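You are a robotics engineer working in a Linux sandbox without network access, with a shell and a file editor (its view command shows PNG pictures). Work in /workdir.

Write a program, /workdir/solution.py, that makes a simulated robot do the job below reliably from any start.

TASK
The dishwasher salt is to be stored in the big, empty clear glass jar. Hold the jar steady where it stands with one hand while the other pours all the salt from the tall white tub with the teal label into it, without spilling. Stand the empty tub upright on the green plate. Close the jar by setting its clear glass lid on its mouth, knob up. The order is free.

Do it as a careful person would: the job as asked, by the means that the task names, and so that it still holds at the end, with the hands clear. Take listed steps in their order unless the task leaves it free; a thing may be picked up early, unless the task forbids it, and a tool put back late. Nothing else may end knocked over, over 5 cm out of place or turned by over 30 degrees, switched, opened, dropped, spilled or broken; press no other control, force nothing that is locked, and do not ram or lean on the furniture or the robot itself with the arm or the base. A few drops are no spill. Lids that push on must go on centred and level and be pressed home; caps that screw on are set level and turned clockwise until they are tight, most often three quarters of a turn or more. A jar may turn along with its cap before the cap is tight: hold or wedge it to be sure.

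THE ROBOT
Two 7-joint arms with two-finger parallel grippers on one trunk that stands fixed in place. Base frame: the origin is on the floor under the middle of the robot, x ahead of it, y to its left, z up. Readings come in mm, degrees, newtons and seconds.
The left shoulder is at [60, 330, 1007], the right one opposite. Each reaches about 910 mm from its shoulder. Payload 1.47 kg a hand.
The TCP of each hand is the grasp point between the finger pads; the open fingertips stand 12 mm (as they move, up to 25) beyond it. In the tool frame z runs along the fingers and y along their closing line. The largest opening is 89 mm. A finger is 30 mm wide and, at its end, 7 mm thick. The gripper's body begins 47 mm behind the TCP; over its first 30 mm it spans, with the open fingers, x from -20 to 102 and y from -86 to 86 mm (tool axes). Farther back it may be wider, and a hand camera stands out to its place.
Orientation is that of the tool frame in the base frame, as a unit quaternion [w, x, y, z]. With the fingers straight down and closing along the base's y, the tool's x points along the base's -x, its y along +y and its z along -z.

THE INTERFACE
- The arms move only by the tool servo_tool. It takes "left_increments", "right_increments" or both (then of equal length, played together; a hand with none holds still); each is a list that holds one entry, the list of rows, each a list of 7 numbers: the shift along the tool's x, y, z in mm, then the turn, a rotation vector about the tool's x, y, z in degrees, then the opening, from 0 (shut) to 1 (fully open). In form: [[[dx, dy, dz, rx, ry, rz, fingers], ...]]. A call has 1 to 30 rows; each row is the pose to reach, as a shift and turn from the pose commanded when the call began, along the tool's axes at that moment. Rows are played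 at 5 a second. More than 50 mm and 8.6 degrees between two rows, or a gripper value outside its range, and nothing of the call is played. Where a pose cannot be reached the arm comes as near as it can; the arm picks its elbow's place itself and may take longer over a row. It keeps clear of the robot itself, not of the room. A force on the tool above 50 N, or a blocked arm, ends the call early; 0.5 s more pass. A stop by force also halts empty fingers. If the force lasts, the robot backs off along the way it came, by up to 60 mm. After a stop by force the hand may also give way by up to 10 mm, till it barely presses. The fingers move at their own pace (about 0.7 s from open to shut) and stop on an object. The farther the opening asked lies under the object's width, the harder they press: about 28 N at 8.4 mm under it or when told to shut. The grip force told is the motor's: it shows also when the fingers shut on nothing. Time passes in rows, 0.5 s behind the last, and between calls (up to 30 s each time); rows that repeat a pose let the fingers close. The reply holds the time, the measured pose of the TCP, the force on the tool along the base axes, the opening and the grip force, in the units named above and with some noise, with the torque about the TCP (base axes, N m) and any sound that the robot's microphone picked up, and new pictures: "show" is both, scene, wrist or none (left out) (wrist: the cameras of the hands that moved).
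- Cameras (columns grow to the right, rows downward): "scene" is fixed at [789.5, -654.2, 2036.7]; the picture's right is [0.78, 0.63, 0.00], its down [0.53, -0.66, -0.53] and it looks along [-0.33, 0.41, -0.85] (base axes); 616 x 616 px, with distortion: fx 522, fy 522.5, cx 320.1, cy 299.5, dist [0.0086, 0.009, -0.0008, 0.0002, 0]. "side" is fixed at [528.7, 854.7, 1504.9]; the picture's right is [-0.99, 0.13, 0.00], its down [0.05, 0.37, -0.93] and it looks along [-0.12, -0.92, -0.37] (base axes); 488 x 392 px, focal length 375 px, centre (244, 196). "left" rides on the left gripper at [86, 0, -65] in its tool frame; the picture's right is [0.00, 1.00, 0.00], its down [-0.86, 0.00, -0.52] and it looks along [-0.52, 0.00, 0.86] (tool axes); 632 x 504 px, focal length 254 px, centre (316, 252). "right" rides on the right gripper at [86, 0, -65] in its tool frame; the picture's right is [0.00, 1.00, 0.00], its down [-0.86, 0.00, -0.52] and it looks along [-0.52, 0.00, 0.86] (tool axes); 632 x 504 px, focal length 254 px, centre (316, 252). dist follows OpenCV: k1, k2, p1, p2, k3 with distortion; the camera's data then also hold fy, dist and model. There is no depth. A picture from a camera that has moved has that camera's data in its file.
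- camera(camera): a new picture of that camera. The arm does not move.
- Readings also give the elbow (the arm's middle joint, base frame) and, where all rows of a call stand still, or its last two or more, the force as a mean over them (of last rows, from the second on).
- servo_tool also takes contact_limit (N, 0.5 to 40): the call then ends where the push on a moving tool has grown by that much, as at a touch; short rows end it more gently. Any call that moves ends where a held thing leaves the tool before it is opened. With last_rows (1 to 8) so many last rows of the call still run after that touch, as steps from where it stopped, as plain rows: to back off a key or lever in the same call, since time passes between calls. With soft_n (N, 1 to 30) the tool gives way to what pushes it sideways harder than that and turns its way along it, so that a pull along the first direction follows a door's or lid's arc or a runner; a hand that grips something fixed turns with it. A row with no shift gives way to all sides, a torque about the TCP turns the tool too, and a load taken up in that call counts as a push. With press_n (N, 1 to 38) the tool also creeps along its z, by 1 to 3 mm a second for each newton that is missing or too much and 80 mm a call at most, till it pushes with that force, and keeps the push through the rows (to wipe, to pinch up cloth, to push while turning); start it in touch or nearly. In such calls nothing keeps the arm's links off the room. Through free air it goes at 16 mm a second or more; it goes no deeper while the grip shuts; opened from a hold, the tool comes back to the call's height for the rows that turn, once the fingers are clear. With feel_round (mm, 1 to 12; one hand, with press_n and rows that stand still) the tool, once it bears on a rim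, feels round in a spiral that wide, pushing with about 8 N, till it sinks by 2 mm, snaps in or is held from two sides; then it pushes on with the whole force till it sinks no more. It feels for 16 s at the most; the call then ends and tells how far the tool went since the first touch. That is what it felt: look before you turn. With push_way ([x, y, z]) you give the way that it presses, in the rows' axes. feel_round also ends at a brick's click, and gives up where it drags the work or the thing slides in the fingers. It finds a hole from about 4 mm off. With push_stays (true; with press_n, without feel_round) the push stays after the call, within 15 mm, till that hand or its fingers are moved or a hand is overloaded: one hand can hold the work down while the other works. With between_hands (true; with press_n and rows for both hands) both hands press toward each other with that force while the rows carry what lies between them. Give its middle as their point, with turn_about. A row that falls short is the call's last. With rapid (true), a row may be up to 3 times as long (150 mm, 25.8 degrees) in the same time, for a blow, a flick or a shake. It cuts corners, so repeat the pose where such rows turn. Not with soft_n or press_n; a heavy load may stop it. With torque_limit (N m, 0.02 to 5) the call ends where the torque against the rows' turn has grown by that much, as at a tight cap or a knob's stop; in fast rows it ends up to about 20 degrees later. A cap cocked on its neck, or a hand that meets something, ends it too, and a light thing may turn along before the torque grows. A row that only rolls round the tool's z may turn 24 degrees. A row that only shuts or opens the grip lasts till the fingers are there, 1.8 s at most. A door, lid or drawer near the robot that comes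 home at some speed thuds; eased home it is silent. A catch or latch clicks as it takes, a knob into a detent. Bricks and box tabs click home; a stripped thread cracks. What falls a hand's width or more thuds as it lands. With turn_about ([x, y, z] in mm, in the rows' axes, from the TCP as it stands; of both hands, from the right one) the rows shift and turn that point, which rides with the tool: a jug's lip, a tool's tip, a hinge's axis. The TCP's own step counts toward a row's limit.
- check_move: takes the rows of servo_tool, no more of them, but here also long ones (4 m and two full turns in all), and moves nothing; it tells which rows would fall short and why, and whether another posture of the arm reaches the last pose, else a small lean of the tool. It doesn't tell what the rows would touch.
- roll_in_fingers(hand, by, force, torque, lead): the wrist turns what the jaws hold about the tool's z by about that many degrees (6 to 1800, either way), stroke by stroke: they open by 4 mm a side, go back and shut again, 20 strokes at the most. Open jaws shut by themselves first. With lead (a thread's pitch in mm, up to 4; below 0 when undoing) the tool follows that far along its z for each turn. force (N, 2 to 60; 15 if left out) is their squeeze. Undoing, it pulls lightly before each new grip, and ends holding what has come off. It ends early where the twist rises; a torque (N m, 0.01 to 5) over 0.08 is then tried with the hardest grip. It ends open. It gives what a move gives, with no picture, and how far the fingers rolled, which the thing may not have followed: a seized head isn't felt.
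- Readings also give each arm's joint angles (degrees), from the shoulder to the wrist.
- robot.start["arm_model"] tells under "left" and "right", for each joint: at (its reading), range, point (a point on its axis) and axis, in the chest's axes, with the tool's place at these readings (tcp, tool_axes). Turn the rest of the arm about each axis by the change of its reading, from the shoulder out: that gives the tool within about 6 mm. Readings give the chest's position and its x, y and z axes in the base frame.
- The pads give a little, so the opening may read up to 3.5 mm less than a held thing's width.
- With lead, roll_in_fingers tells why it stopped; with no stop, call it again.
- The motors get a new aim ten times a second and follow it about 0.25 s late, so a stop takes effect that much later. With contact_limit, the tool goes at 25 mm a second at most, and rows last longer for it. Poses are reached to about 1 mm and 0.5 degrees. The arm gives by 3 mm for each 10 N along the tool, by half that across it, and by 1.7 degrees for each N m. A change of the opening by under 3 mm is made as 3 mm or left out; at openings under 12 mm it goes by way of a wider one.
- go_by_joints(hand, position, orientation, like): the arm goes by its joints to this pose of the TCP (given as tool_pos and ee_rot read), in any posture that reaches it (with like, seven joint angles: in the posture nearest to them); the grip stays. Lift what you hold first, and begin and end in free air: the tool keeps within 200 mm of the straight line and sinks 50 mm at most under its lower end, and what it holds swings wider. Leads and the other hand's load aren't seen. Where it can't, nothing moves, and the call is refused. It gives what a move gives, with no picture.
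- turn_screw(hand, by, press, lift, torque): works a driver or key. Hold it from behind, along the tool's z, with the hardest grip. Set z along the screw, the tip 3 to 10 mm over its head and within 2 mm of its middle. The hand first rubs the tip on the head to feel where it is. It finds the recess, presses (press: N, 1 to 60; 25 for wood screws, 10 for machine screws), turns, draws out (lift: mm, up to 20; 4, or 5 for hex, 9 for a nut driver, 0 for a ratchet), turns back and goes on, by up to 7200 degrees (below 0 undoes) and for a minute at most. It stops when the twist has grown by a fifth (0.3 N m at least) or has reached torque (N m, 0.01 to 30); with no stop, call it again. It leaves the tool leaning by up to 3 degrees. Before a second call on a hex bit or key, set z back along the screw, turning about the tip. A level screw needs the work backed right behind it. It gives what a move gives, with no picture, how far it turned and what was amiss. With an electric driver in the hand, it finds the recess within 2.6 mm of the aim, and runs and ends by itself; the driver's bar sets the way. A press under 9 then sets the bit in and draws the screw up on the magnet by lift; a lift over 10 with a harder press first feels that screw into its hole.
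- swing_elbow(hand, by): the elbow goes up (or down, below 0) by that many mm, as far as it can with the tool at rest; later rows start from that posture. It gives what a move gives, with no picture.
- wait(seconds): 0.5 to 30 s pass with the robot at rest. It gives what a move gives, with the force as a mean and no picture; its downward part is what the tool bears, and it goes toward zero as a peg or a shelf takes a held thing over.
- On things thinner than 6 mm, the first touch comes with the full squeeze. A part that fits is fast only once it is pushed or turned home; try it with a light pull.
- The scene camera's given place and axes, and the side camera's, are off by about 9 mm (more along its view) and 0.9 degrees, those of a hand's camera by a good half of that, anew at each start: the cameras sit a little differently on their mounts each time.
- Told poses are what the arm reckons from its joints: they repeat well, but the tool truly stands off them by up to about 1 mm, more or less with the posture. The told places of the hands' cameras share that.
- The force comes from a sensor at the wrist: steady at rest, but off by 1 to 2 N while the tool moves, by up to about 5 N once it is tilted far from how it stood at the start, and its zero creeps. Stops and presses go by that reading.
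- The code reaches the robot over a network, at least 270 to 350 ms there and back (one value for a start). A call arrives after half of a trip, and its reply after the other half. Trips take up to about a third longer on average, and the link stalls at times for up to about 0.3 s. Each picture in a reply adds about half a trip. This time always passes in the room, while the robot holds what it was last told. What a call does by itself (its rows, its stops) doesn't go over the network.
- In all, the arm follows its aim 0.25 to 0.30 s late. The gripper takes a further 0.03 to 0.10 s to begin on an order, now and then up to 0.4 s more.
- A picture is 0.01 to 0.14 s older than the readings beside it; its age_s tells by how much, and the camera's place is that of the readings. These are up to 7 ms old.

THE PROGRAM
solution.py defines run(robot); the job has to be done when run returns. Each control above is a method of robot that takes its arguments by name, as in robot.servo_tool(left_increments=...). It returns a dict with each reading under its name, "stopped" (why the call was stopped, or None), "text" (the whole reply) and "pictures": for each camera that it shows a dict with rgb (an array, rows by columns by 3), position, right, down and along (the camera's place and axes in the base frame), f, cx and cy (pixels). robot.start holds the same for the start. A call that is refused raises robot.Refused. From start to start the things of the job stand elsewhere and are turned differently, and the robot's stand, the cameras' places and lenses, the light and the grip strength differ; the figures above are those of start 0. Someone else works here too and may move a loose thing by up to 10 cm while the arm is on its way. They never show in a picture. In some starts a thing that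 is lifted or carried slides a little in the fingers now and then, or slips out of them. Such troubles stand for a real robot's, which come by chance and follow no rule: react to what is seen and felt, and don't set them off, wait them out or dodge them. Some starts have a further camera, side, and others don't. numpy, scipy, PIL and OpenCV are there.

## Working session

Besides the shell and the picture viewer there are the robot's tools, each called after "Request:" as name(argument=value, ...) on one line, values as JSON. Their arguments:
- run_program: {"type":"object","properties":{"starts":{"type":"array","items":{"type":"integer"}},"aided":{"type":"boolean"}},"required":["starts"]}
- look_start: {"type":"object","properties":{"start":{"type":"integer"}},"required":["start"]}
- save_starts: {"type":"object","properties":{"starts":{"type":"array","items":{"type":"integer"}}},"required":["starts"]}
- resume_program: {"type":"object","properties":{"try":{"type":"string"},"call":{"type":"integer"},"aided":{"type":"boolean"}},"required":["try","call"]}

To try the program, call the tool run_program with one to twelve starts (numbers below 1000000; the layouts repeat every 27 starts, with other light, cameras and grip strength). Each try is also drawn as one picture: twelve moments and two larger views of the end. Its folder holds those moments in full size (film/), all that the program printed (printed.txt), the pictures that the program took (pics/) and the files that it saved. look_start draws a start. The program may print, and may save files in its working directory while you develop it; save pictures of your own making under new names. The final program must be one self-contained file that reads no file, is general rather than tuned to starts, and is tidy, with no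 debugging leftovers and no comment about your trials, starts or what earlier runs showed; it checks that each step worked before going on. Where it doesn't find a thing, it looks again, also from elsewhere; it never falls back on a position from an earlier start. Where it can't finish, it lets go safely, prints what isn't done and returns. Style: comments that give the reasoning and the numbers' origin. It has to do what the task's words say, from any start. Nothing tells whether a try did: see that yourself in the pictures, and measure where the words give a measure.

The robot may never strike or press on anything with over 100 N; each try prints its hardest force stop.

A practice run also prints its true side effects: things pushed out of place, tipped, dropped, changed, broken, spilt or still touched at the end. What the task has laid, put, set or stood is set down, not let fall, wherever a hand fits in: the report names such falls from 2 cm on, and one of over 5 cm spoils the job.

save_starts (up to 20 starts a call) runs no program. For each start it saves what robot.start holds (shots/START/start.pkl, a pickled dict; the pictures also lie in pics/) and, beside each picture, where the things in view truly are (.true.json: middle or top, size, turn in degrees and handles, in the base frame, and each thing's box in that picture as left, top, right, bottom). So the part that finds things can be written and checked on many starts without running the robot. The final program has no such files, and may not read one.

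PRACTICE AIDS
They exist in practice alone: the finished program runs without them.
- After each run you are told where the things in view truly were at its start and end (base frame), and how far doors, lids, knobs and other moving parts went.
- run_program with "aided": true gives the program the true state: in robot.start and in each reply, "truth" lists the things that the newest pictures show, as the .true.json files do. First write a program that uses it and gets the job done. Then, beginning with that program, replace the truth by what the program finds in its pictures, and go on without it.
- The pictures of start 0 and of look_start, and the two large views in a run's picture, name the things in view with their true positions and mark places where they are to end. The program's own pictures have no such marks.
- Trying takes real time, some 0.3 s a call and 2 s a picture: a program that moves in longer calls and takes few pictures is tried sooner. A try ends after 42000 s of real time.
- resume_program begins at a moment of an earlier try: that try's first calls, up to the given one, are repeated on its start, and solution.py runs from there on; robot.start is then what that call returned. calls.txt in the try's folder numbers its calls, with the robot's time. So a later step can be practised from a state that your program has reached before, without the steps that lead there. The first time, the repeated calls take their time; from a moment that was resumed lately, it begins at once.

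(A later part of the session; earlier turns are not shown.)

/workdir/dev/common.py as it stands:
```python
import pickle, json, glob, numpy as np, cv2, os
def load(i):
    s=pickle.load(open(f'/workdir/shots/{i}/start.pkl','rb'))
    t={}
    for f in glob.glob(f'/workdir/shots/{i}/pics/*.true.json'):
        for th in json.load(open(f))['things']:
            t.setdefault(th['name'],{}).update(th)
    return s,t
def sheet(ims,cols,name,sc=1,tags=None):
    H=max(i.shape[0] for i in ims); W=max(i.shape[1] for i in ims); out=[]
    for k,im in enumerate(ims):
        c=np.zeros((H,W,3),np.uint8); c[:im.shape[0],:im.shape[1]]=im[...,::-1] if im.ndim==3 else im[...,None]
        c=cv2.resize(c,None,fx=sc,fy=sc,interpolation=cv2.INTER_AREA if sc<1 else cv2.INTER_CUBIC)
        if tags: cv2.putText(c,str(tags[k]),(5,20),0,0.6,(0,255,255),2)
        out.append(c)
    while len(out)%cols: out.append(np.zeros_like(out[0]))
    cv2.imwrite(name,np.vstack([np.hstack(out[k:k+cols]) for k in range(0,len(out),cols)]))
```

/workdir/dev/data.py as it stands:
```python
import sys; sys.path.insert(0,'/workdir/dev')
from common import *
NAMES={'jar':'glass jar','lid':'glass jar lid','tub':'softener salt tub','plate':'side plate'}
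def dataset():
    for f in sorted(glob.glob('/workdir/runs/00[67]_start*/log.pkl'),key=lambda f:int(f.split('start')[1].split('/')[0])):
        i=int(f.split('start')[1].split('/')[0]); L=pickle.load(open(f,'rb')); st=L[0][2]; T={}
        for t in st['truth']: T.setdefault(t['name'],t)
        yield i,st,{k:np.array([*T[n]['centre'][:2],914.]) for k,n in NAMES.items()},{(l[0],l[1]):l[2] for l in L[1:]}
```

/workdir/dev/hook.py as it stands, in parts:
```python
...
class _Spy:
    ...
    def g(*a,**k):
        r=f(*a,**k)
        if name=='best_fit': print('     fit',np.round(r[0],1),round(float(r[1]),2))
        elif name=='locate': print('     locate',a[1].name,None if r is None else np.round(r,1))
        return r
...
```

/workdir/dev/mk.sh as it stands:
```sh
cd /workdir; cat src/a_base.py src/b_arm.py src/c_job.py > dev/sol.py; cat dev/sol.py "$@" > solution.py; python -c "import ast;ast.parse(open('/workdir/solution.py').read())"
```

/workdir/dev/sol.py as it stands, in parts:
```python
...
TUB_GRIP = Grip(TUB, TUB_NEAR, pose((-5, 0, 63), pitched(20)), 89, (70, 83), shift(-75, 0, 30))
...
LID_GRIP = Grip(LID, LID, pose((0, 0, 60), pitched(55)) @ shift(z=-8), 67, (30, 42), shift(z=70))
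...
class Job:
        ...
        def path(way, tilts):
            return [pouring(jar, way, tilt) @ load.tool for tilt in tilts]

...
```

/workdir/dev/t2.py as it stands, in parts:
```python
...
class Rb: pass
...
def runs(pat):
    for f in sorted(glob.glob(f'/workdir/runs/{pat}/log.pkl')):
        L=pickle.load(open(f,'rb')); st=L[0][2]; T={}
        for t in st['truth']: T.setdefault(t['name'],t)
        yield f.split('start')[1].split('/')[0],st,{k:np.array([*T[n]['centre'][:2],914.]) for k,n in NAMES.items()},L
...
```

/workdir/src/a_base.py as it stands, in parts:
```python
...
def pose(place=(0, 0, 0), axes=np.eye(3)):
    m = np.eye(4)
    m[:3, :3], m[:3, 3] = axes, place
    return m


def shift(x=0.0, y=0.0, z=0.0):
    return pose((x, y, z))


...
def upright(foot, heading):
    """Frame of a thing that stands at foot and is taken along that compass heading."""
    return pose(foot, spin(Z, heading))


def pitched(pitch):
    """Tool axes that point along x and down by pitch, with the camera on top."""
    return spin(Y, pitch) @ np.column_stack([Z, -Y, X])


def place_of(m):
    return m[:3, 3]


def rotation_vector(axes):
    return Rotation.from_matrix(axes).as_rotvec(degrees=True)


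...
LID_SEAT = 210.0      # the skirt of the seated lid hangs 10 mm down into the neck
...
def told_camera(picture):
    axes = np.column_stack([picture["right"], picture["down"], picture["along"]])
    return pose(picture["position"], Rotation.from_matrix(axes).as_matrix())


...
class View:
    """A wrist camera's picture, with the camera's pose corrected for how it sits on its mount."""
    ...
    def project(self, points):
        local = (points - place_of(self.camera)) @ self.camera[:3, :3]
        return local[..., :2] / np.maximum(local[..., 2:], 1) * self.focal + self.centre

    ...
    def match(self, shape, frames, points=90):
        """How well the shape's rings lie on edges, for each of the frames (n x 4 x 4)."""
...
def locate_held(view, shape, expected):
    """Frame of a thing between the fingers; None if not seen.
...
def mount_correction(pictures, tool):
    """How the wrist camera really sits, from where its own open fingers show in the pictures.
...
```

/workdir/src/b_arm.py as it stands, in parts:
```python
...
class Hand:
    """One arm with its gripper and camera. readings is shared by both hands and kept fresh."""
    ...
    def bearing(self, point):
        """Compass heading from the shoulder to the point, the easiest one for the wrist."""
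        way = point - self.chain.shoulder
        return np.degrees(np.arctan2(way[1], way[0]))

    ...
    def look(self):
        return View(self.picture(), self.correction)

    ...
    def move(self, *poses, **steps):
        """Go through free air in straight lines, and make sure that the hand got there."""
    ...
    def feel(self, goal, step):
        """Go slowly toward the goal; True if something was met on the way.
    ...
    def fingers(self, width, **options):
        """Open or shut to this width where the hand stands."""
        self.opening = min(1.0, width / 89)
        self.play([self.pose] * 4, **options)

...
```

```bash
cd /workdir; sed 's/ q \[[^]]*\]//' runs/009_start14/out.txt | cut -c1-210 | sed -n '20,200p'
```

```text
     locate tub [ 619.2 -142.3  914. ]
     fit [ -59.2 -363.2] 0.83
     locate green plate [ 590.8 -363.2  914. ]
     fit [ 32.  301.2] 0.5
     locate lid [682.  301.2 914. ]
17 servo_tool left 35.6 [593.5, 109.3, 1224.1] F [0.1, -0.9, -0.6] w 30.7 0.1 play<move<approach<hold_jar<pour 
18 servo_tool left 36.7 [591.9, 110.8, 1225.0] F [-0.1, -0.7, -0.4] w 30.7 0.1 play<move<approach<hold_jar<pour 
19 camera left 7 picture<look<track<approach<hold_jar<pour
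     fit [ 0.4 -2.2] 0.64
     locate jar [630.4  92.2 914. ]
20 servo_tool left 39.6 [635.3, 194.7, 1174.5] F [1.7, -0.1, -1.0] w 30.7 0.1 play<move<approach<hold_jar<pour 
21 camera left 8 picture<look<track<approach<hold_jar<pour
     fit [ 0.2 -0.4] 0.36
     locate jar [630.6  91.8 914. ]
22 servo_tool left 43.1 [644.7, 162.6, 1137.4] F [1.5, -0.3, -1.2] w 30.7 0.0 play<feel<hold_jar<pour 
23 servo_tool left 45.0 [644.6, 163.0, 1138.9] F [1.3, -0.6, 1.5] w 11.5 28.1 play<fingers<hold_jar<pour 
24 servo_tool right 47.4 [542.7, -166.6, 1223.7] F [-0.4, 2.4, 0.7] w 88.8 0.0 play<move<approach<take<pour 
25 servo_tool right 49.4 [543.6, -167.6, 1224.7] F [-0.1, 1.8, 0.8] w 88.8 0.0 play<move<approach<take<pour 
26 camera right 9 picture<look<track<approach<take<pour
     fit [1.6 0.6] 0.59
     locate tub [ 620.8 -141.8  914. ]
27 servo_tool right 52.0 [544.5, -167.8, 1006.4] F [-0.1, 1.9, 0.7] w 88.8 0.1 play<move<approach<take<pour 
28 camera right 10 picture<look<track<approach<take<pour
     fit [-1.8 -0.2] 0.73
     locate tub [ 619.  -141.9  914. ]
29 servo_tool right 56.7 [614.0, -143.5, 977.4] F [0.1, 2.0, 0.9] w 88.8 0.1 play<feel<take<pour 
30 camera right 11 picture<look<take<pour
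     fit [ 1.  -0.6] 0.55
     locate tub [ 620.  -142.5  914. ]
31 servo_tool right 59.2 [614.2, -143.4, 977.7] F [-0.6, 2.1, 3.6] w 74.4 27.8 play<fingers<take<pour 
32 camera right 12 picture<look<watch<take<pour
     fit [ 3.2  0.6 -2.1 -2.4] 0.89
33 servo_tool right 61.7 [614.1, -143.9, 1007.4] F [-0.1, 2.0, -2.0] w 73.9 27.3 play<move<take<pour 
34 camera right 13 picture<look<watch<take<pour
     fit [-0.1  0.3 -0.4 -0.2] 0.88
35 servo_tool right 65.7 [614.5, -143.6, 1223.6] F [-0.1, 1.8, -1.7] w 73.6 25.1 play<move<take<pour 
36 camera right 14 picture<look<watch<take<pour
     fit [-0.1 -0.6 -0.2 -0.1] 0.86
37 servo_tool right 70.0 [648.3, 27.8, 1221.7] F [-0.5, 1.8, -2.8] w 73.6 26.4 play<move<pour 
38 camera right 15 picture<look<watch<pour
     fit [-3.1  0.1 -2.1 -2.9] 0.84
39 servo_tool right 74.6 [661.1, 3.7, 1194.9] F [-0.1, 1.7, -2.2] w 73.6 26.4 play<move<pour 
40 camera right 16 picture<look<watch<pour
     fit [-0.3 -0.3  0.3  0.4] 0.84
41 servo_tool right 78.2 [661.1, 2.3, 1194.5] F [0.1, 1.8, -1.8] w 73.6 25.5 play<move<pour 
42 camera right 17 picture<look<watch<pour
     fit [-0.5 -0.3 -0.6 -0.5] 0.81
43 servo_tool right 85.9 [646.5, 34.9, 1217.7] F [0.2, 2.2, 0.6] w 73.6 25.7 play<move<pour 
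44 servo_tool right 90.4 [637.1, 55.9, 1236.6] F [0.6, 2.4, 1.1] w 73.6 25.2 play<move<pour 
45 servo_tool right 96.8 [647.6, 29.6, 1224.6] F [-1.1, 1.7, -0.2] w 73.6 25.5 play<move<pour 
46 camera right 18 picture<look<watch<pour
     fit [ 1.4 -0.9 -0.1  0.9] 0.84
47 servo_tool left 99.6 [644.7, 162.9, 1137.0] F [1.9, 0.0, -1.3] w 31.2 0.2 play<fingers<let_go<stand_tub 
48 servo_tool left 101.8 [631.9, 200.9, 1182.2] F [1.8, -0.1, -1.2] w 31.2 0.1 play<move<let_go<stand_tub 
49 servo_tool left 103.0 [631.7, 201.1, 1223.4] F [1.4, -0.1, -1.8] w 31.2 0.1 play<move<rise<let_go<stand_tub 
50 servo_tool right 109.7 [579.2, -362.3, 1030.4] F [-0.1, 1.9, 1.0] w 73.6 25.0 play<move<stand_tub 
51 camera left 19 picture<look<stand_tub
     fit [6.8 1.5] 0.7
     locate green plate [ 597.6 -361.7  914. ]
52 servo_tool right 111.6 [580.3, -361.0, 1015.2] F [0.5, 1.9, 0.9] w 73.6 24.8 play<move<lower<stand_tub 
53 camera right 20 picture<look<watch<lower<stand_tub
     fit [-2.   1.3  0.6 -1.1] 0.89
54 servo_tool right 113.6 [581.1, -363.5, 1011.0] F [0.3, 1.7, 0.9] w 73.6 24.9 play<move<lower<stand_tub 
55 servo_tool right 117.3 [580.5, -362.1, 988.4] F [0.0, 1.6, 1.5] w 73.6 24.7 play<feel<lower<stand_tub stopped in row 14 (right hand): the force on the tool changed by as much as was asked; the commanded pose
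56 servo_tool right 118.7 [580.8, -362.4, 988.8] F [0.1, 1.4, 1.8] w 73.6 25.3 play<feel<lower<stand_tub stopped in row 3 (right hand): the force on the tool changed by as much as was asked; the commanded pose 
57 servo_tool right 120.7 [580.7, -362.4, 988.8] F [0.1, 1.4, 1.2] w 88.8 0.0 play<fingers<let_go<stand_tub 
58 servo_tool right 122.7 [526.0, -359.3, 1015.0] F [0.2, 1.7, 1.1] w 88.8 0.1 play<move<let_go<stand_tub 
59 servo_tool right 125.5 [525.8, -358.3, 1224.2] F [0.5, 1.5, 1.1] w 88.8 0.0 play<move<rise<let_go<stand_tub 
60 camera right 21 picture<look<stand_tub
     fit [-5.8  0.2] 0.55
     locate tub [ 585. -363.  920.]
     fit [ 0.3 -0.8] 0.8
     locate green plate [ 591.1 -364.   914. ]
61 servo_tool right 128.3 [525.5, -289.6, 1294.7] F [0.0, 1.4, 0.2] w 88.8 0.1 play<move<stand_tub 
62 servo_tool left 129.5 [631.4, 200.6, 1223.5] F [1.6, -0.4, -1.4] w 31.2 0.1 play<move<rise<approach<close_jar 
63 servo_tool left 131.8 [593.7, 107.1, 1225.0] F [0.1, -1.1, -0.7] w 67.2 0.0 play<move<approach<close_jar 
64 servo_tool left 132.9 [593.5, 107.5, 1223.3] F [0.4, -0.7, -0.6] w 67.2 0.1 play<move<approach<close_jar 
65 camera left 22 picture<look<track<approach<close_jar
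     fit [-0.6  0.2] 0.64
     locate jar [630.   91.9 914. ]
66 servo_tool left 134.6 [593.5, 107.8, 1224.5] F [0.3, -0.9, -0.6] w 67.2 0.1 play<move<rise<approach<take<close_jar 
67 servo_tool left 136.7 [677.3, 300.5, 1223.1] F [-0.7, -1.6, 0.1] w 67.2 0.1 play<move<approach<take<close_jar 
68 servo_tool left 137.9 [677.8, 302.3, 1224.1] F [0.1, -1.1, -0.2] w 67.2 0.0 play<move<approach<take<close_jar 
69 camera left 23 picture<look<track<approach<take<close_jar
     fit [-0.8 -1. ] 0.68
     locate lid [681.2 300.2 914. ]
70 servo_tool left 140.3 [676.5, 301.5, 1050.7] F [0.0, -0.9, 0.4] w 67.2 0.0 play<move<approach<take<close_jar 
71 camera left 24 picture<look<track<approach<take<close_jar
     fit [-2.4 -0.4] 0.6
     locate lid [678.8 299.8 914. ]
72 servo_tool left 144.9 [675.1, 300.2, 980.6] F [-0.2, -1.3, -0.2] w 67.2 0.1 play<feel<take<close_jar 
73 camera left 25 picture<look<take<close_jar
     fit [-0.8 -0.4] 0.67
     locate lid [678.  299.4 914. ]
74 servo_tool left 147.5 [675.3, 300.5, 982.9] F [0.2, -0.8, 3.7] w 36.5 27.6 play<fingers<take<close_jar 
75 camera left 26 picture<look<watch<take<close_jar
     fit [ 0.6  0.6  0.6 -0.6] 0.64
76 servo_tool left 150.3 [674.6, 300.2, 1010.0] F [-0.4, -1.3, -2.2] w 36.5 28.0 play<move<take<close_jar 
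77 camera left 27 picture<look<watch<take<close_jar
     fit [-0.4 -0.3 -5.1 -1.1] 0.64
78 servo_tool left 154.5 [675.7, 299.1, 1224.0] F [-0.2, -1.2, -2.1] w 36.5 27.8 play<move<take<close_jar 
79 camera left 28 picture<look<watch<take<close_jar
     fit [-0.3  0.3 -0.4 -0.5] 0.46
80 servo_tool left 158.5 [498.4, 92.9, 1248.1] F [0.2, -0.4, -2.3] w 36.8 27.6 play<move<close_jar 
81 camera left 29 picture<look<watch<close_jar
     fit [-0.2 -0.6 -4.6 -2.5] 0.35
82 servo_tool left 161.9 [629.5, 91.1, 1247.1] F [-0.1, -0.5, -2.3] w 36.8 27.7 play<move<close_jar 
83 servo_tool left 163.2 [628.4, 91.6, 1223.5] F [0.2, -0.9, -2.4] w 36.8 27.4 play<move<lower<close_jar 
84 camera left 30 picture<look<watch<lower<close_jar
     fit [ 0.8  0.8 -2.6 -0.8] 0.5
85 servo_tool left 165.5 [629.1, 92.5, 1222.4] F [0.3, -0.6, -2.3] w 36.8 27.9 play<move<lower<close_jar 
86 servo_tool left 169.1 [629.2, 91.2, 1202.0] F [0.1, -1.0, -2.2] w 36.8 28.1 play<feel<lower<close_jar stopped in row 13 (left hand): the force on the tool changed by as much as was asked; the commanded pose 
87 servo_tool left 170.6 [629.6, 91.6, 1202.3] F [0.1, -0.8, -1.7] w 36.8 28.6 play<feel<lower<close_jar stopped in row 3 (left hand): the force on the tool changed by as much as was asked; the commanded pose n
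lid height 1.8702726676951897
88 servo_tool left 172.7 [629.6, 91.5, 1202.3] F [0.1, -0.9, -0.5] w 67.2 0.0 play<fingers<let_go<close_jar 
89 servo_tool left 174.7 [599.7, 103.0, 1252.7] F [0.4, -0.9, -0.6] w 67.2 0.0 play<move<let_go<close_jar 
90 servo_tool left 175.8 [593.1, 108.2, 1253.9] F [0.1, -1.0, -0.3] w 67.2 0.1 play<move<close_jar 
91 camera left 31 picture<look<close_jar
     fit [0.4 0.2] 0.63
     locate lid [ 630.4   92.2 1124. ]
92 servo_tool left 178.5 [525.0, 289.8, 1294.9] F [-0.6, -1.2, -0.1] w 67.2 0.2 play<move<close_jar 
```

```bash
cd /workdir; tail -22 runs/009_start18/out.txt | cut -c1-250; echo; sed -n '24,60p' runs/009_start21/out.txt | cut -c1-200
```

```text
     fit [1.7 0.5] 0.73
     locate green plate [ 517.2 -308.7  914. ]
63 servo_tool right 129.1 [526.1, -291.1, 1295.0] F [0.2, 0.0, -0.2] w 88.8 0.1 q [-108, 24, 136, 86, -29, 85, 23] play<move<stand_tub 
64 servo_tool left 131.3 [592.0, 63.0, 1224.7] F [0.5, 0.3, 0.2] w 66.8 0.0 q [69, 4, -44, 84, 3, 63, -2] play<move<approach<close_jar 
65 servo_tool left 132.3 [590.9, 60.6, 1223.0] F [0.2, 0.0, -0.1] w 66.8 0.1 q [69, 4, -44, 84, 3, 62, -2] play<move<approach<close_jar 
66 camera left 22 picture<look<track<approach<close_jar
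     fit [-0.8 -0.8] 0.58
     locate jar [627.3  43.6 914. ]
67 servo_tool left 134.0 [591.2, 61.3, 1223.9] F [0.0, 0.1, 0.1] w 66.8 0.1 q [69, 4, -44, 84, 3, 62, -2] play<move<rise<approach<take<close_jar 
68 servo_tool left 136.3 [526.5, 303.4, 1223.2] F [0.0, -0.1, -0.1] w 66.8 0.0 q [56, -34, -35, 112, -31, 63, 22] play<move<approach<take<close_jar 
69 servo_tool left 137.5 [526.5, 303.2, 1224.3] F [0.1, 0.1, 0.0] w 66.8 0.0 q [56, -33, -35, 111, -31, 64, 22] play<move<approach<take<close_jar 
70 camera left 23 picture<look<track<approach<take<close_jar
     fit [ 0.4 -0.2] 0.78
     locate lid [531.2 302.3 914. ]
71 servo_tool left 140.8 [526.8, 303.0, 1051.8] F [0.1, 0.1, 0.1] w 66.8 0.0 q [50, -34, -42, 139, -42, 37, 30] play<move<approach<take<close_jar 
72 camera left 24 picture<look<track<approach<take<close_jar
     fit [-1.  -0.2] 0.63
     locate lid [530.2 302.2 914. ]
73 servo_tool left 145.2 [526.4, 302.4, 980.2] F [0.1, 0.0, 0.2] w 66.8 0.1 q [47, -26, -46, 146, -46, 22, 34] play<feel<take<close_jar 
74 camera left 25 picture<look<take<close_jar
     fit [6.8 4.6] 0.02
     locate lid None

     locate green plate [ 517.5 -509.7  914. ]
     fit [-85.5 247.1] 0.68
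     locate lid [564.5 247.1 914. ]
19 servo_tool left 39.9 [526.4, 29.9, 1222.9] F [-0.4, -0.3, 0.1] w 30.7 0.0 q [73, -7, -37, 93, -7, 62, 4] play<move<approach<hold_jar<pour 
20 servo_tool left 41.0 [526.9, 31.5, 1225.0] F [-0.4, 0.0, 0.2] w 30.7 0.1 q [73, -8, -37, 94, -7, 61, 4] play<move<approach<hold_jar<pour 
21 camera left 7 picture<look<track<approach<hold_jar<pour
     fit [-0.6  0.6] 0.65
     locate jar [560.6   9.8 914. ]
22 servo_tool left 43.8 [564.7, 112.2, 1174.2] F [-0.3, -0.3, 0.0] w 30.7 0.1 q [75, -8, -60, 100, 32, 62, -8] play<move<approach<hold_jar<pour 
23 camera left 8 picture<look<track<approach<hold_jar<pour
     fit [ 0.4 -2.6] 0.29
     locate jar None
24 servo_tool left 45.8 [563.6, 112.3, 1223.9] F [-0.2, -0.1, 0.0] w 30.7 0.0 q [74, -5, -61, 91, 33, 70, -6] play<move<rise<approach<hold_jar<pour 
25 servo_tool left 48.0 [527.1, 31.1, 1225.0] F [-0.2, 0.2, 0.2] w 30.7 0.1 q [76, -7, -40, 93, -7, 62, 4] play<move<approach<hold_jar<pour 
26 servo_tool left 49.1 [526.5, 31.8, 1223.5] F [-0.2, -0.1, 0.1] w 30.7 0.0 q [76, -8, -40, 93, -7, 62, 5] play<move<approach<hold_jar<pour 
27 camera left 9 picture<look<track<approach<hold_jar<pour
     fit [0.  0.2] 0.63
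     locate jar [560.6  10.  914. ]
28 servo_tool left 51.9 [563.8, 111.9, 1174.3] F [-0.3, -0.6, 0.0] w 30.7 0.0 q [78, -10, -62, 101, 30, 61, -6] play<move<approach<hold_jar<pour 
29 camera left 10 picture<look<track<approach<hold_jar<pour
     fit [-2.4 -6.6] 0.28
     locate jar None
30 servo_tool left 53.8 [563.7, 112.5, 1223.8] F [-0.1, 0.2, 0.0] w 30.7 0.0 q [78, -6, -64, 92, 31, 69, -4] play<move<rise<approach<hold_jar<pour 
31 servo_tool left 55.9 [526.0, 31.5, 1224.9] F [-0.3, 0.2, 0.2] w 30.7 0.0 q [78, -8, -41, 94, -8, 62, 5] play<move<approach<hold_jar<pour 
32 servo_tool left 57.0 [526.0, 31.1, 1223.8] F [-0.2, -0.2, 0.2] w 30.7 0.1 q [78, -8, -41, 93, -8, 62, 5] play<move<approach<hold_jar<pour 
33 camera left 11 picture<look<track<approach<hold_jar<pour
     fit [-0.2 -0.2] 0.64
     locate jar [560.3   9.8 914. ]
34 servo_tool left 59.9 [564.8, 112.3, 1174.4] F [-0.4, -0.3, 0.1] w 30.7 0.1 q [81, -10, -64, 101, 29, 61, -7] play<move<approach<hold_jar<pour 
35 camera left 12 picture<look<track<approach<hold_jar<pour
     fit [ 0.8 -2.8] 0.27
     locate jar None
36 servo_tool left 61.8 [564.0, 112.1, 1223.4] F [-0.2, 0.1, 0.0] w 30.7 0.2 q [81, -6, -66, 92, 31, 69, -4] play<move<rise<approach<hold_jar<pour 
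37 servo_tool left 63.9 [526.8, 32.0, 1224.4] F [0.2, 0.3, 0.1] w 30.7 0.0 q [80, -8, -43, 93, -8, 62, 5] play<move<approach<hold_jar<pour 
38 servo_tool left 65.0 [525.8, 30.8, 1222.9] F [-0.3, 0.1, 0.1] w 30.7 0.1 q [80, -8, -42, 94, -8, 62, 6] play<move<approach<hold_jar<pour 
39 camera left 13 picture<look<track<approach<hold_jar<pour
     fit [ 0.  -0.6] 0.65
```

```bash
cd /workdir; cat > dev/t4.py <<'E'
import sys; sys.path.insert(0,'/workdir/dev')
from t2 import *
def truth(r):
    T={}
    for t in r.get('truth',[]): T.setdefault(t['name'],t)
    return T
if __name__=='__main__':
  for i,st,T,L in runs(sys.argv[1]):
    rb=Rb(); rb.start=st; H={}
    for h in ('left','right'):
        H[h]=Hand(rb,dict(st),h); P=[l[2]['pictures'][h] for l in L if l[1]==h][:3]; H[h].correction=mount_correction([st['pictures'][h]]+P,H[h].pose)
    print('start',i)
    for k,(tag,h,r,n) in enumerate(L[1:],1):
        if 'watch' not in tag: continue
        v=View(r['pictures'][h],H[h].correction); tool=told_camera(r['pictures'][h])@np.linalg.inv(H[h].mount); g=LID_GRIP if h=='left' else TUB_GRIP
        F=locate_held(v,g.near_shape,tool@np.linalg.inv(g.tool)); t=truth(r).get(NAMES[g.shape.name]); N=tool@np.linalg.inv(g.tool); mid=34 if h=='left' else 65
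        rel=None if F is None else np.linalg.inv(N)@F
        print(k,n,h,r['time_s'],'seen',None if F is None else (place_of(rel@shift(z=mid))-Z*mid).round(1),None if F is None else rotation_vector(rel[:3,:3]).round(1)[1],None if F is None else v.match(g.near_shape,F[None]).round(2),'true',None if t is None else ((np.linalg.inv(N)@np.r_[t['centre'],1])[:3]-Z*mid).round(1),t and t['tilt'],r[h+'_gripper_width'],tag.split('watch<')[1])
E
python dev/t4.py '009*'
```

```text
start 14
12 32 right 59.2 seen [ 6.2  0.3 -2.8] -3.4 [0.77] true [ 3.3 -0.3 -0.6] 0 74.4 take<pour
13 34 right 61.7 seen [ 6.3  0.4 -2.8] -2.6 [0.87] true [ 3.4 -0.2  0.1] 0 73.9 take<pour
14 36 right 65.7 seen [ 5.4  0.2 -3. ] -1.5 [0.82] true [ 2.9  0.2 -1.3] 0 73.6 take<pour
15 38 right 70.0 seen [ 5.9  0.2 -5.3] -5.1 [0.84] true [ 2.5 -0.5 -3.2] 1 73.6 pour
16 40 right 74.6 seen [ 5.9  0.2 -5.3] -5.0 [0.82] true [ 3.2 -0.6 -3.5] 41 73.6 pour
17 42 right 78.2 seen [ 6.2  0.2 -5.2] -5.6 [0.81] true [ 2.8 -0.1 -3.1] 70 73.6 pour
18 46 right 96.8 seen [ 5.9  0.2 -5.2] -4.9 [0.85] true [ 3.2 -0.8 -3.3] 3 73.6 pour
20 53 right 111.6 seen [ 5.8  0.3 -4.9] -5.9 [0.89] true [ 2.2 -0.4 -2.4] 2 73.6 lower<stand_tub
26 75 left 147.5 seen [-1.6 -0.2 -1.8] -0.2 [0.64] true [-3.8  0.3 -2.5] 0 36.5 take<close_jar
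27 77 left 150.3 seen [-2.6 -0.3 -7.4] -1.3 [0.64] true [-4.1  0.6 -8.1] 1 36.5 take<close_jar
28 79 left 154.5 seen [-2.5 -0.1 -7.7] -1.7 [0.46] true [-3.6 -0.3 -7.8] 1 36.5 take<close_jar
29 81 left 158.5 seen None None None true [ -4.7  -0.2 -14. ] 0 36.8 close_jar
30 84 left 163.2 seen [ -2.3  -0.3 -10.3] -2.6 [0.5] true [ -4.7   0.2 -13.4] 0 36.8 lower<close_jar
start 18
12 33 right 62.5 seen [ 3.7  0.2 -2.8] -2.5 [0.84] true [-0.4 -1.1 -1.1] 0 75.2 take<pour
13 35 right 65.1 seen [ 3.7  0.2 -2.8] -2.5 [0.81] true [-0.6 -1.8 -0.7] 0 75.2 take<pour
14 37 right 68.8 seen [ 3.2  0.1 -3.6] -2.2 [0.8] true [-0.5 -1.6 -1. ] 0 74.8 take<pour
15 39 right 71.7 seen [ 2.9  0.1 -3.7] -2.0 [0.75] true [-1.1 -2.1 -1.4] 2 74.8 pour
16 41 right 75.8 seen [ 3.1  0.1 -3.6] -2.1 [0.84] true [-1.1 -1.3 -2.8] 41 74.8 pour
17 43 right 79.7 seen [ 2.9  0.1 -3.5] -1.7 [0.81] true [-0.7 -0.8 -3.5] 71 74.8 pour
18 47 right 98.0 seen [ 3.4  0.1 -3.7] -2.4 [0.75] true [-0.3 -2.6 -1.4] 1 75.2 pour
20 55 right 111.9 seen [ 1.5 -0.1 -4.7] 0.2 [0.87] true [-1.2 -1.  -2.7] 4 74.0 lower<stand_tub
start 20
12 34 right 63.2 seen [ 4.5  0.2 -2.5] -3.9 [0.74] true [ 0.2 -0.4 -0.2] 0 74.9 take<pour
13 36 right 65.6 seen [ 4.4  0.3 -2.4] -3.9 [0.74] true [ 0.1 -0.3 -0.1] 0 74.9 take<pour
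14 38 right 69.5 seen [ 4.4  0.1 -2.4] -3.8 [0.75] true [-0.2 -0.3  0.2] 0 74.9 take<pour
15 40 right 74.1 seen [ 4.2  0.3 -2.5] -3.0 [0.75] true [ 0.1 -0.4  0.3] 3 74.9 pour
16 42 right 77.8 seen [ 4.7  0.2 -2.5] -4.1 [0.75] true [ 0.2 -0.5 -0.5] 41 74.9 pour
17 44 right 81.5 seen [ 4.1  0.3 -2.3] -3.6 [0.76] true [ 0.1 -0.3  0.1] 71 74.9 pour
18 48 right 99.8 seen [ 4.7  0.2 -2.5] -3.8 [0.71] true [-0.1 -0.3  0.1] 2 74.9 pour
20 56 right 113.2 seen [ 4.8  0.3 -2.5] -4.1 [0.79] true [ 0.4 -0.4 -0.3] 4 74.9 lower<stand_tub
26 75 left 145.5 seen [ 1.5  0.  -1.7] 0.4 [0.68] true [ 1.1  1.4 -2.4] 0 37.4 take<close_jar
27 77 left 148.2 seen [ 1.4  0.2 -1.2] 0.2 [0.65] true [ 1.   1.4 -2.7] 0 37.4 take<close_jar
28 79 left 152.2 seen [1.5 0.6 0.7] 0.7 [0.47] true [ 1.2  0.6 -2.3] 0 37.4 take<close_jar
29 81 left 157.1 seen None None None true [ 0.7  0.7 -2.3] 0 37.4 close_jar
30 84 left 162.9 seen [ 1.2 -0.  -0.3] 0.4 [0.47] true [ 0.5  0.6 -2.8] 1 37.4 lower<close_jar
start 21
```

```bash
cd /workdir; cat > dev/draw.py <<'E'
import sys; sys.path.insert(0,'/workdir/dev')
from t4 import *
from common import sheet
def hands(st,L):
    rb=Rb(); rb.start=st; H={}
    for h in ('left','right'):
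        H[h]=Hand(rb,dict(st),h); P=[l[2]['pictures'][h] for l in L if l[1]==h][:3]; H[h].correction=mount_correction([st['pictures'][h]]+P,H[h].pose)
    return H
def crop(v,F,rings,R=150,sc=2,at=None):
    im=cv2.resize(v.rgb.astype(np.uint8),None,fx=sc,fy=sc,interpolation=cv2.INTER_CUBIC); a=np.linspace(0,2*np.pi,36,endpoint=False)
    for r,z in rings:
        for u in v.project(np.column_stack([r*np.cos(a),r*np.sin(a),z+0*a])@F[:3,:3].T+place_of(F)): cv2.circle(im,tuple(int(round((x+.5)*sc-.5)) for x in u),1,(255,0,0),-1)
    c=(v.project(place_of(F@shift(z=rings[0][1] if at is None else at)))*sc).astype(int); im=np.pad(im,((R*sc*2,)*2,(R*sc*2,)*2,(0,0))); return im[c[1]+R*sc:c[1]+3*R*sc,c[0]+R*sc:c[0]+3*R*sc]
E
cat > /tmp/v.py <<'E'
import sys; sys.path.insert(0,'/workdir/dev')
from draw import *
ims=[]
for i,st,T,L in runs('009*'):
    H=hands(st,L); v=View(L[8][2]['pictures']['left'],H['left'].correction); ims.append(crop(v,pose(T['jar']),[(57,205),(66,220)],140,at=170))
    if i in('14','20'):
        v=View(L[13][2]['pictures']['right'],H['right'].correction); ims.append(crop(v,pose(np.array(truth(L[13][2])[NAMES['tub']]['centre'])-65*Z),[(40,130),(37.5,130)],280,1))
sheet(ims,3,'/workdir/v/a.png')
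E
python /tmp/v.py
```

```text
(no output)
```

View /workdir/v/a.png

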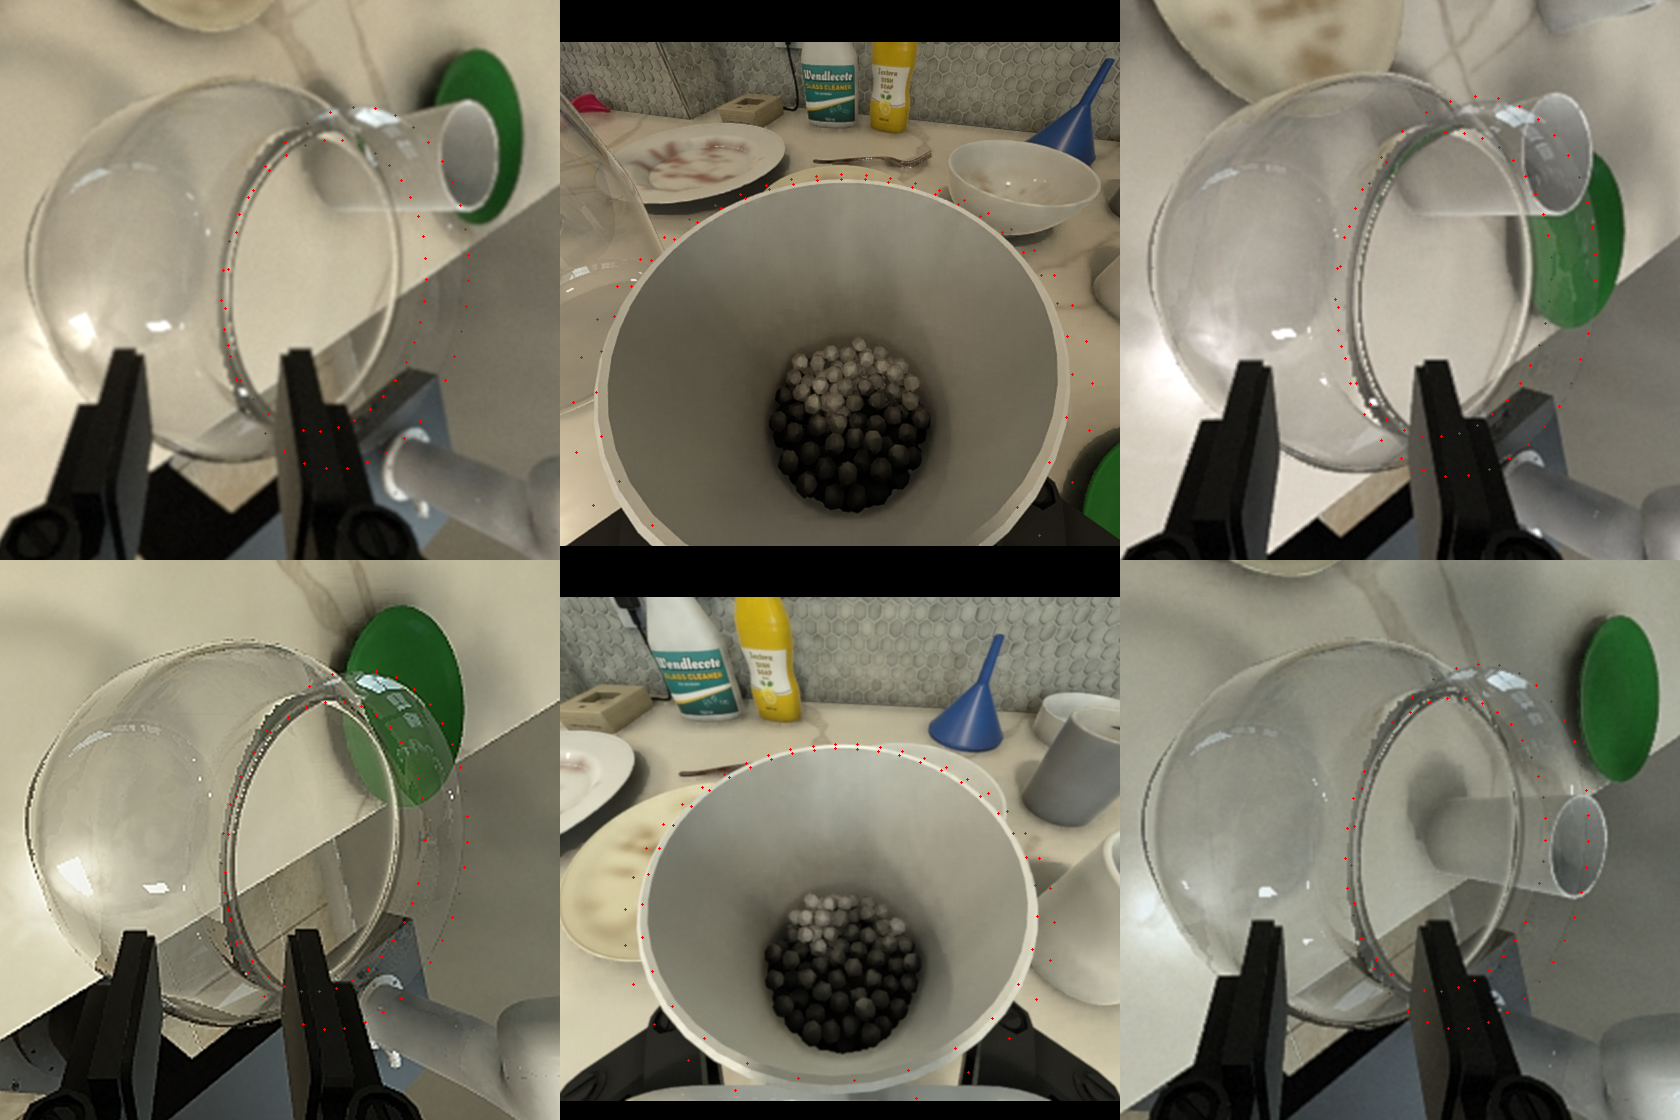

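```bash
cd /workdir; sed -n '76,86p' runs/009_start20/calls.txt | cut -c1-150; cat > dev/x5.py <<'E'


def run(robot):
    L=pickle.load(open('/workdir/runs/009_start20/log.pkl','rb')); st=L[0][2]
    class Rb:
        start=st
        def __getattr__(s,n): return getattr(robot,n)
    rd={**st,**robot.start}; h=Hand(Rb(),dict(st),'left'); h.correction=mount_correction([st['pictures']['left']]+[l[2]['pictures']['left'] for l in L[1:4]],h.pose); h.readings=rd; h.opening=0.0
    def truth():
        r=robot.camera(camera='left'); T={}
        for t in r['truth']: T.setdefault(t['name'],t)
        return T['glass jar'],T['glass jar lid']
    for off in ((5,0),(0,8),(-11,0),(0,-15),(22,0)):
        j,l=truth(); jar=np.array([*j['centre'][:2],914.]); rel=np.array(l['centre'])-place_of(h.pose); b=h.bearing(jar)
        F=upright(jar+LID_SEAT*Z+np.r_[off,0],b); g=F@LID_GRIP.tool
        h.move(shift(z=60)@g); h.look(); h.move(shift(z=25)@g); h.feel(shift(z=-15)@g,2); j,l=truth()
        print('off',off,'height',round(h.pose[2,3]-g[2,3],1),'held',np.array(l['centre'])-j['centre'],l['tilt'],'jar',j['centre'],j['tilt'])
        h.fingers(67); h.move(h.pose@shift(z=-60),step=12)
        h.move(upright(jar,b)@shift(z=440)@pose(axes=pitched(59))@pose(-place_of(h.mount))); j,l=truth()
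        print('   free',np.array(l['centre'])-j['centre'],l['tilt'],'jar',j['centre'],j['tilt'])
        h.move(upright(jar,b)@shift(-170,0,400)@pose(axes=pitched(20))@pose(-place_of(h.mount))); h.look()
        g=upright(np.array(l['centre'])-34*Z,b)@LID_GRIP.tool; h.move(shift(z=70)@g); h.feel(g,5); h.fingers(0); h.move(shift(z=60)@g,step=10)
E
sh dev/mk.sh dev/x5.py dev/hook.py
```

```text
76 148.2 s servo_tool
77 148.5 s camera
78 152.2 s servo_tool
79 152.5 s camera
80 157.1 s servo_tool
81 157.4 s camera
82 160.9 s servo_tool
83 162.9 s servo_tool
84 163.3 s camera
85 165.7 s servo_tool
86 169.2 s servo_tool
```

Request:
resume_program(try="009_start20", call=82, aided=true)

```text
start 20: the program ran to its end; ended at 296 s after 88 calls; force stops 0; side effects: jar lid is still touched; picture: runs/010_start20/film.png
truly, at the start (base frame, mm): glass jar middle [565.0, 35.0, 1024.0], turned -82.0 degrees; softener salt tub middle [765.0, -246.0, 979.0], turned 179.0 degrees; side plate middle [555.0, -284.0, 924.0], turned -78.0 degrees; glass jar lid middle [687.0, 281.0, 948.0], turned -179.0 degrees; dish cloth middle [702.0, 482.0, 927.0], its own corners [[622.0, 519.0, 915.0], [635.0, 460.0, 916.0], [769.0, 380.0, 915.0], [778.0, 589.0, 915.0]], 53% lying open
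truly, at the end (base frame, mm): glass jar middle [562.0, 36.0, 1024.0], turned -84.0 degrees; softener salt tub middle [552.0, -285.0, 985.0], turned 177.0 degrees; side plate middle [555.0, -284.0, 924.0], turned -78.0 degrees; glass jar lid middle [573.0, 35.0, 1217.0], turned 160.0 degrees
truly, parts that move: utensil drawer slides from 0 (shut) to 420 (open) mm: 0 at the start, 0 to 0 on the way, 0 at the end; towel drawer slides from 0 (shut) to 420 (open) mm: 0 at the start, 0 to 0 on the way, 0 at the end
off (5, 0) height 8.5 held [  6.  -1. 140.] 0 jar [563.0, 36.0, 1024.0] 0
off (0, 8) height 10.9 held [ -1.   8. 142.] 1 jar [563.0, 36.0, 1024.0] 0
off (-11, 0) height 10.8 held [-10.  -1. 142.] 3 jar [563.0, 36.0, 1024.0] 0
off (0, -15) height 18.4 held [  1. -15. 149.] 7 jar [563.0, 36.0, 1024.0] 0
off (22, 0) height 18.3 held [ 21.  -4. 148.] 8 jar [562.0, 36.0, 1024.0] 0
```

```bash
cd /workdir; grep -E "^off|free" runs/010_start20/out.txt; cat > /tmp/v.py <<'E'
import sys; sys.path.insert(0,'/workdir/dev')
from draw import *
i,st,T,L=next(runs('009_start20')); H=hands(st,L); L2=pickle.load(open('/workdir/runs/010_start20/log.pkl','rb'))
rb=[l for l in L2[1:]]; print(len(rb))
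ims=[]; jar=np.array([563,36,914.])
for k in range(5):
    v=View(rb[k]['pictures']['left'] if 0 else rb[k][2]['pictures']['left'],H['left'].correction); ims.append(crop(v,pose(jar),[(1,215)],150,1))
sheet(ims,5,'/workdir/v/a.png')
E
python /tmp/v.py; ls runs/010_start20/pics | head -40
```

```text
off (5, 0) height 8.5 held [  6.  -1. 140.] 0 jar [563.0, 36.0, 1024.0] 0
   free [  3.   0. 134.] 2 jar [563.0, 36.0, 1024.0] 0
off (0, 8) height 10.9 held [ -1.   8. 142.] 1 jar [563.0, 36.0, 1024.0] 0
   free [ -2.   4. 136.] 7 jar [563.0, 36.0, 1024.0] 0
off (-11, 0) height 10.8 held [-10.  -1. 142.] 3 jar [563.0, 36.0, 1024.0] 0
   free [ -7.  -1. 136.] 10 jar [563.0, 36.0, 1024.0] 0
off (0, -15) height 18.4 held [  1. -15. 149.] 7 jar [563.0, 36.0, 1024.0] 0
   free [ -1.  -8. 136.] 11 jar [563.0, 36.0, 1024.0] 0
off (22, 0) height 18.3 held [ 21.  -4. 148.] 8 jar [562.0, 36.0, 1024.0] 0
   free [  9.  -2. 136.] 14 jar [562.0, 36.0, 1024.0] 0
25
106_left.json
106_left.png
108_left.json
108_left.png
112_left.json
112_left.png
117_left.json
117_left.png
119_left.json
119_left.png
125_left.json
125_left.png
128_left.json
128_left.png
132_left.json
132_left.png
137_left.json
137_left.png
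139_left.json
139_left.png
145_left.json
145_left.png
147_left.json
147_left.png
151_left.json
151_left.png
156_left.json
156_left.png
158_left.json
158_left.png
165_left.json
165_left.png
167_left.json
167_left.png
171_left.json
171_left.png
176_left.json
176_left.png
178_left.json
178_left.png
```

```bash
cd /workdir; cat > /tmp/v.py <<'E'
import sys; sys.path.insert(0,'/workdir/dev')
from draw import *
ims=[]
def cr(im,r0,r1,c0=196,c1=436): return cv2.resize(im[r0:r1,c0:c1],None,fx=1.9,fy=1.9,interpolation=cv2.INTER_CUBIC)
for n in ('14','20'):
    i,st,T,L=next(runs('009_start'+n))
    ims+=[cr(L[k][2]['pictures']['left']['rgb'],200,460) for k in (27,28,29,30)]
i,st,T,L=next(runs('009_start20')); L2=pickle.load(open('/workdir/runs/010_start20/log.pkl','rb'))[1:]
ims+=[cr(L[31][2]['pictures']['left']['rgb'],150,390)]+[cr(L2[k][2]['pictures']['left']['rgb'],150,390) for k in (3,8,13)]
ims+=[cr(L2[k][2]['pictures']['left']['rgb'],90,330) for k in (4,9,14,19)]
sheet(ims,4,'/workdir/v/a.png')
for k,(tag,h,r,n) in enumerate(L[1:],1):
    if h=='left' and k>20:
        H=Hand(type('R',(),{'start':st}),dict(st),h); tool=told_camera(r['pictures'][h])@np.linalg.inv(H.mount); H.readings=r; print(k,(place_of(tool)-place_of(H.pose)).round(1),end=';')
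E
python /tmp/v.py; grep -m1 "stopped in row" runs/009_start20/out.txt | cut -c150-
```

```text
22 [-0.4 -1.  -0.4];23 [ 0.3 -0.6  0.2];24 [ 0.  -0.9  0.1];25 [-0.1 -0.6  0.1];26 [ 0.4 -1.2  0.2];27 [ 0.6 -0.9  0.3];28 [ 0.  -0.8 -0.2];29 [-0.1 -0.9  0.4];30 [ 0.2 -1.3 -0.6];31 [ 0.1 -1.6 -0.1];d in row 14 (right hand): the force on the tool changed by as much as was asked; the commanded pose now lies on the row's line, as far along as the tool got
```

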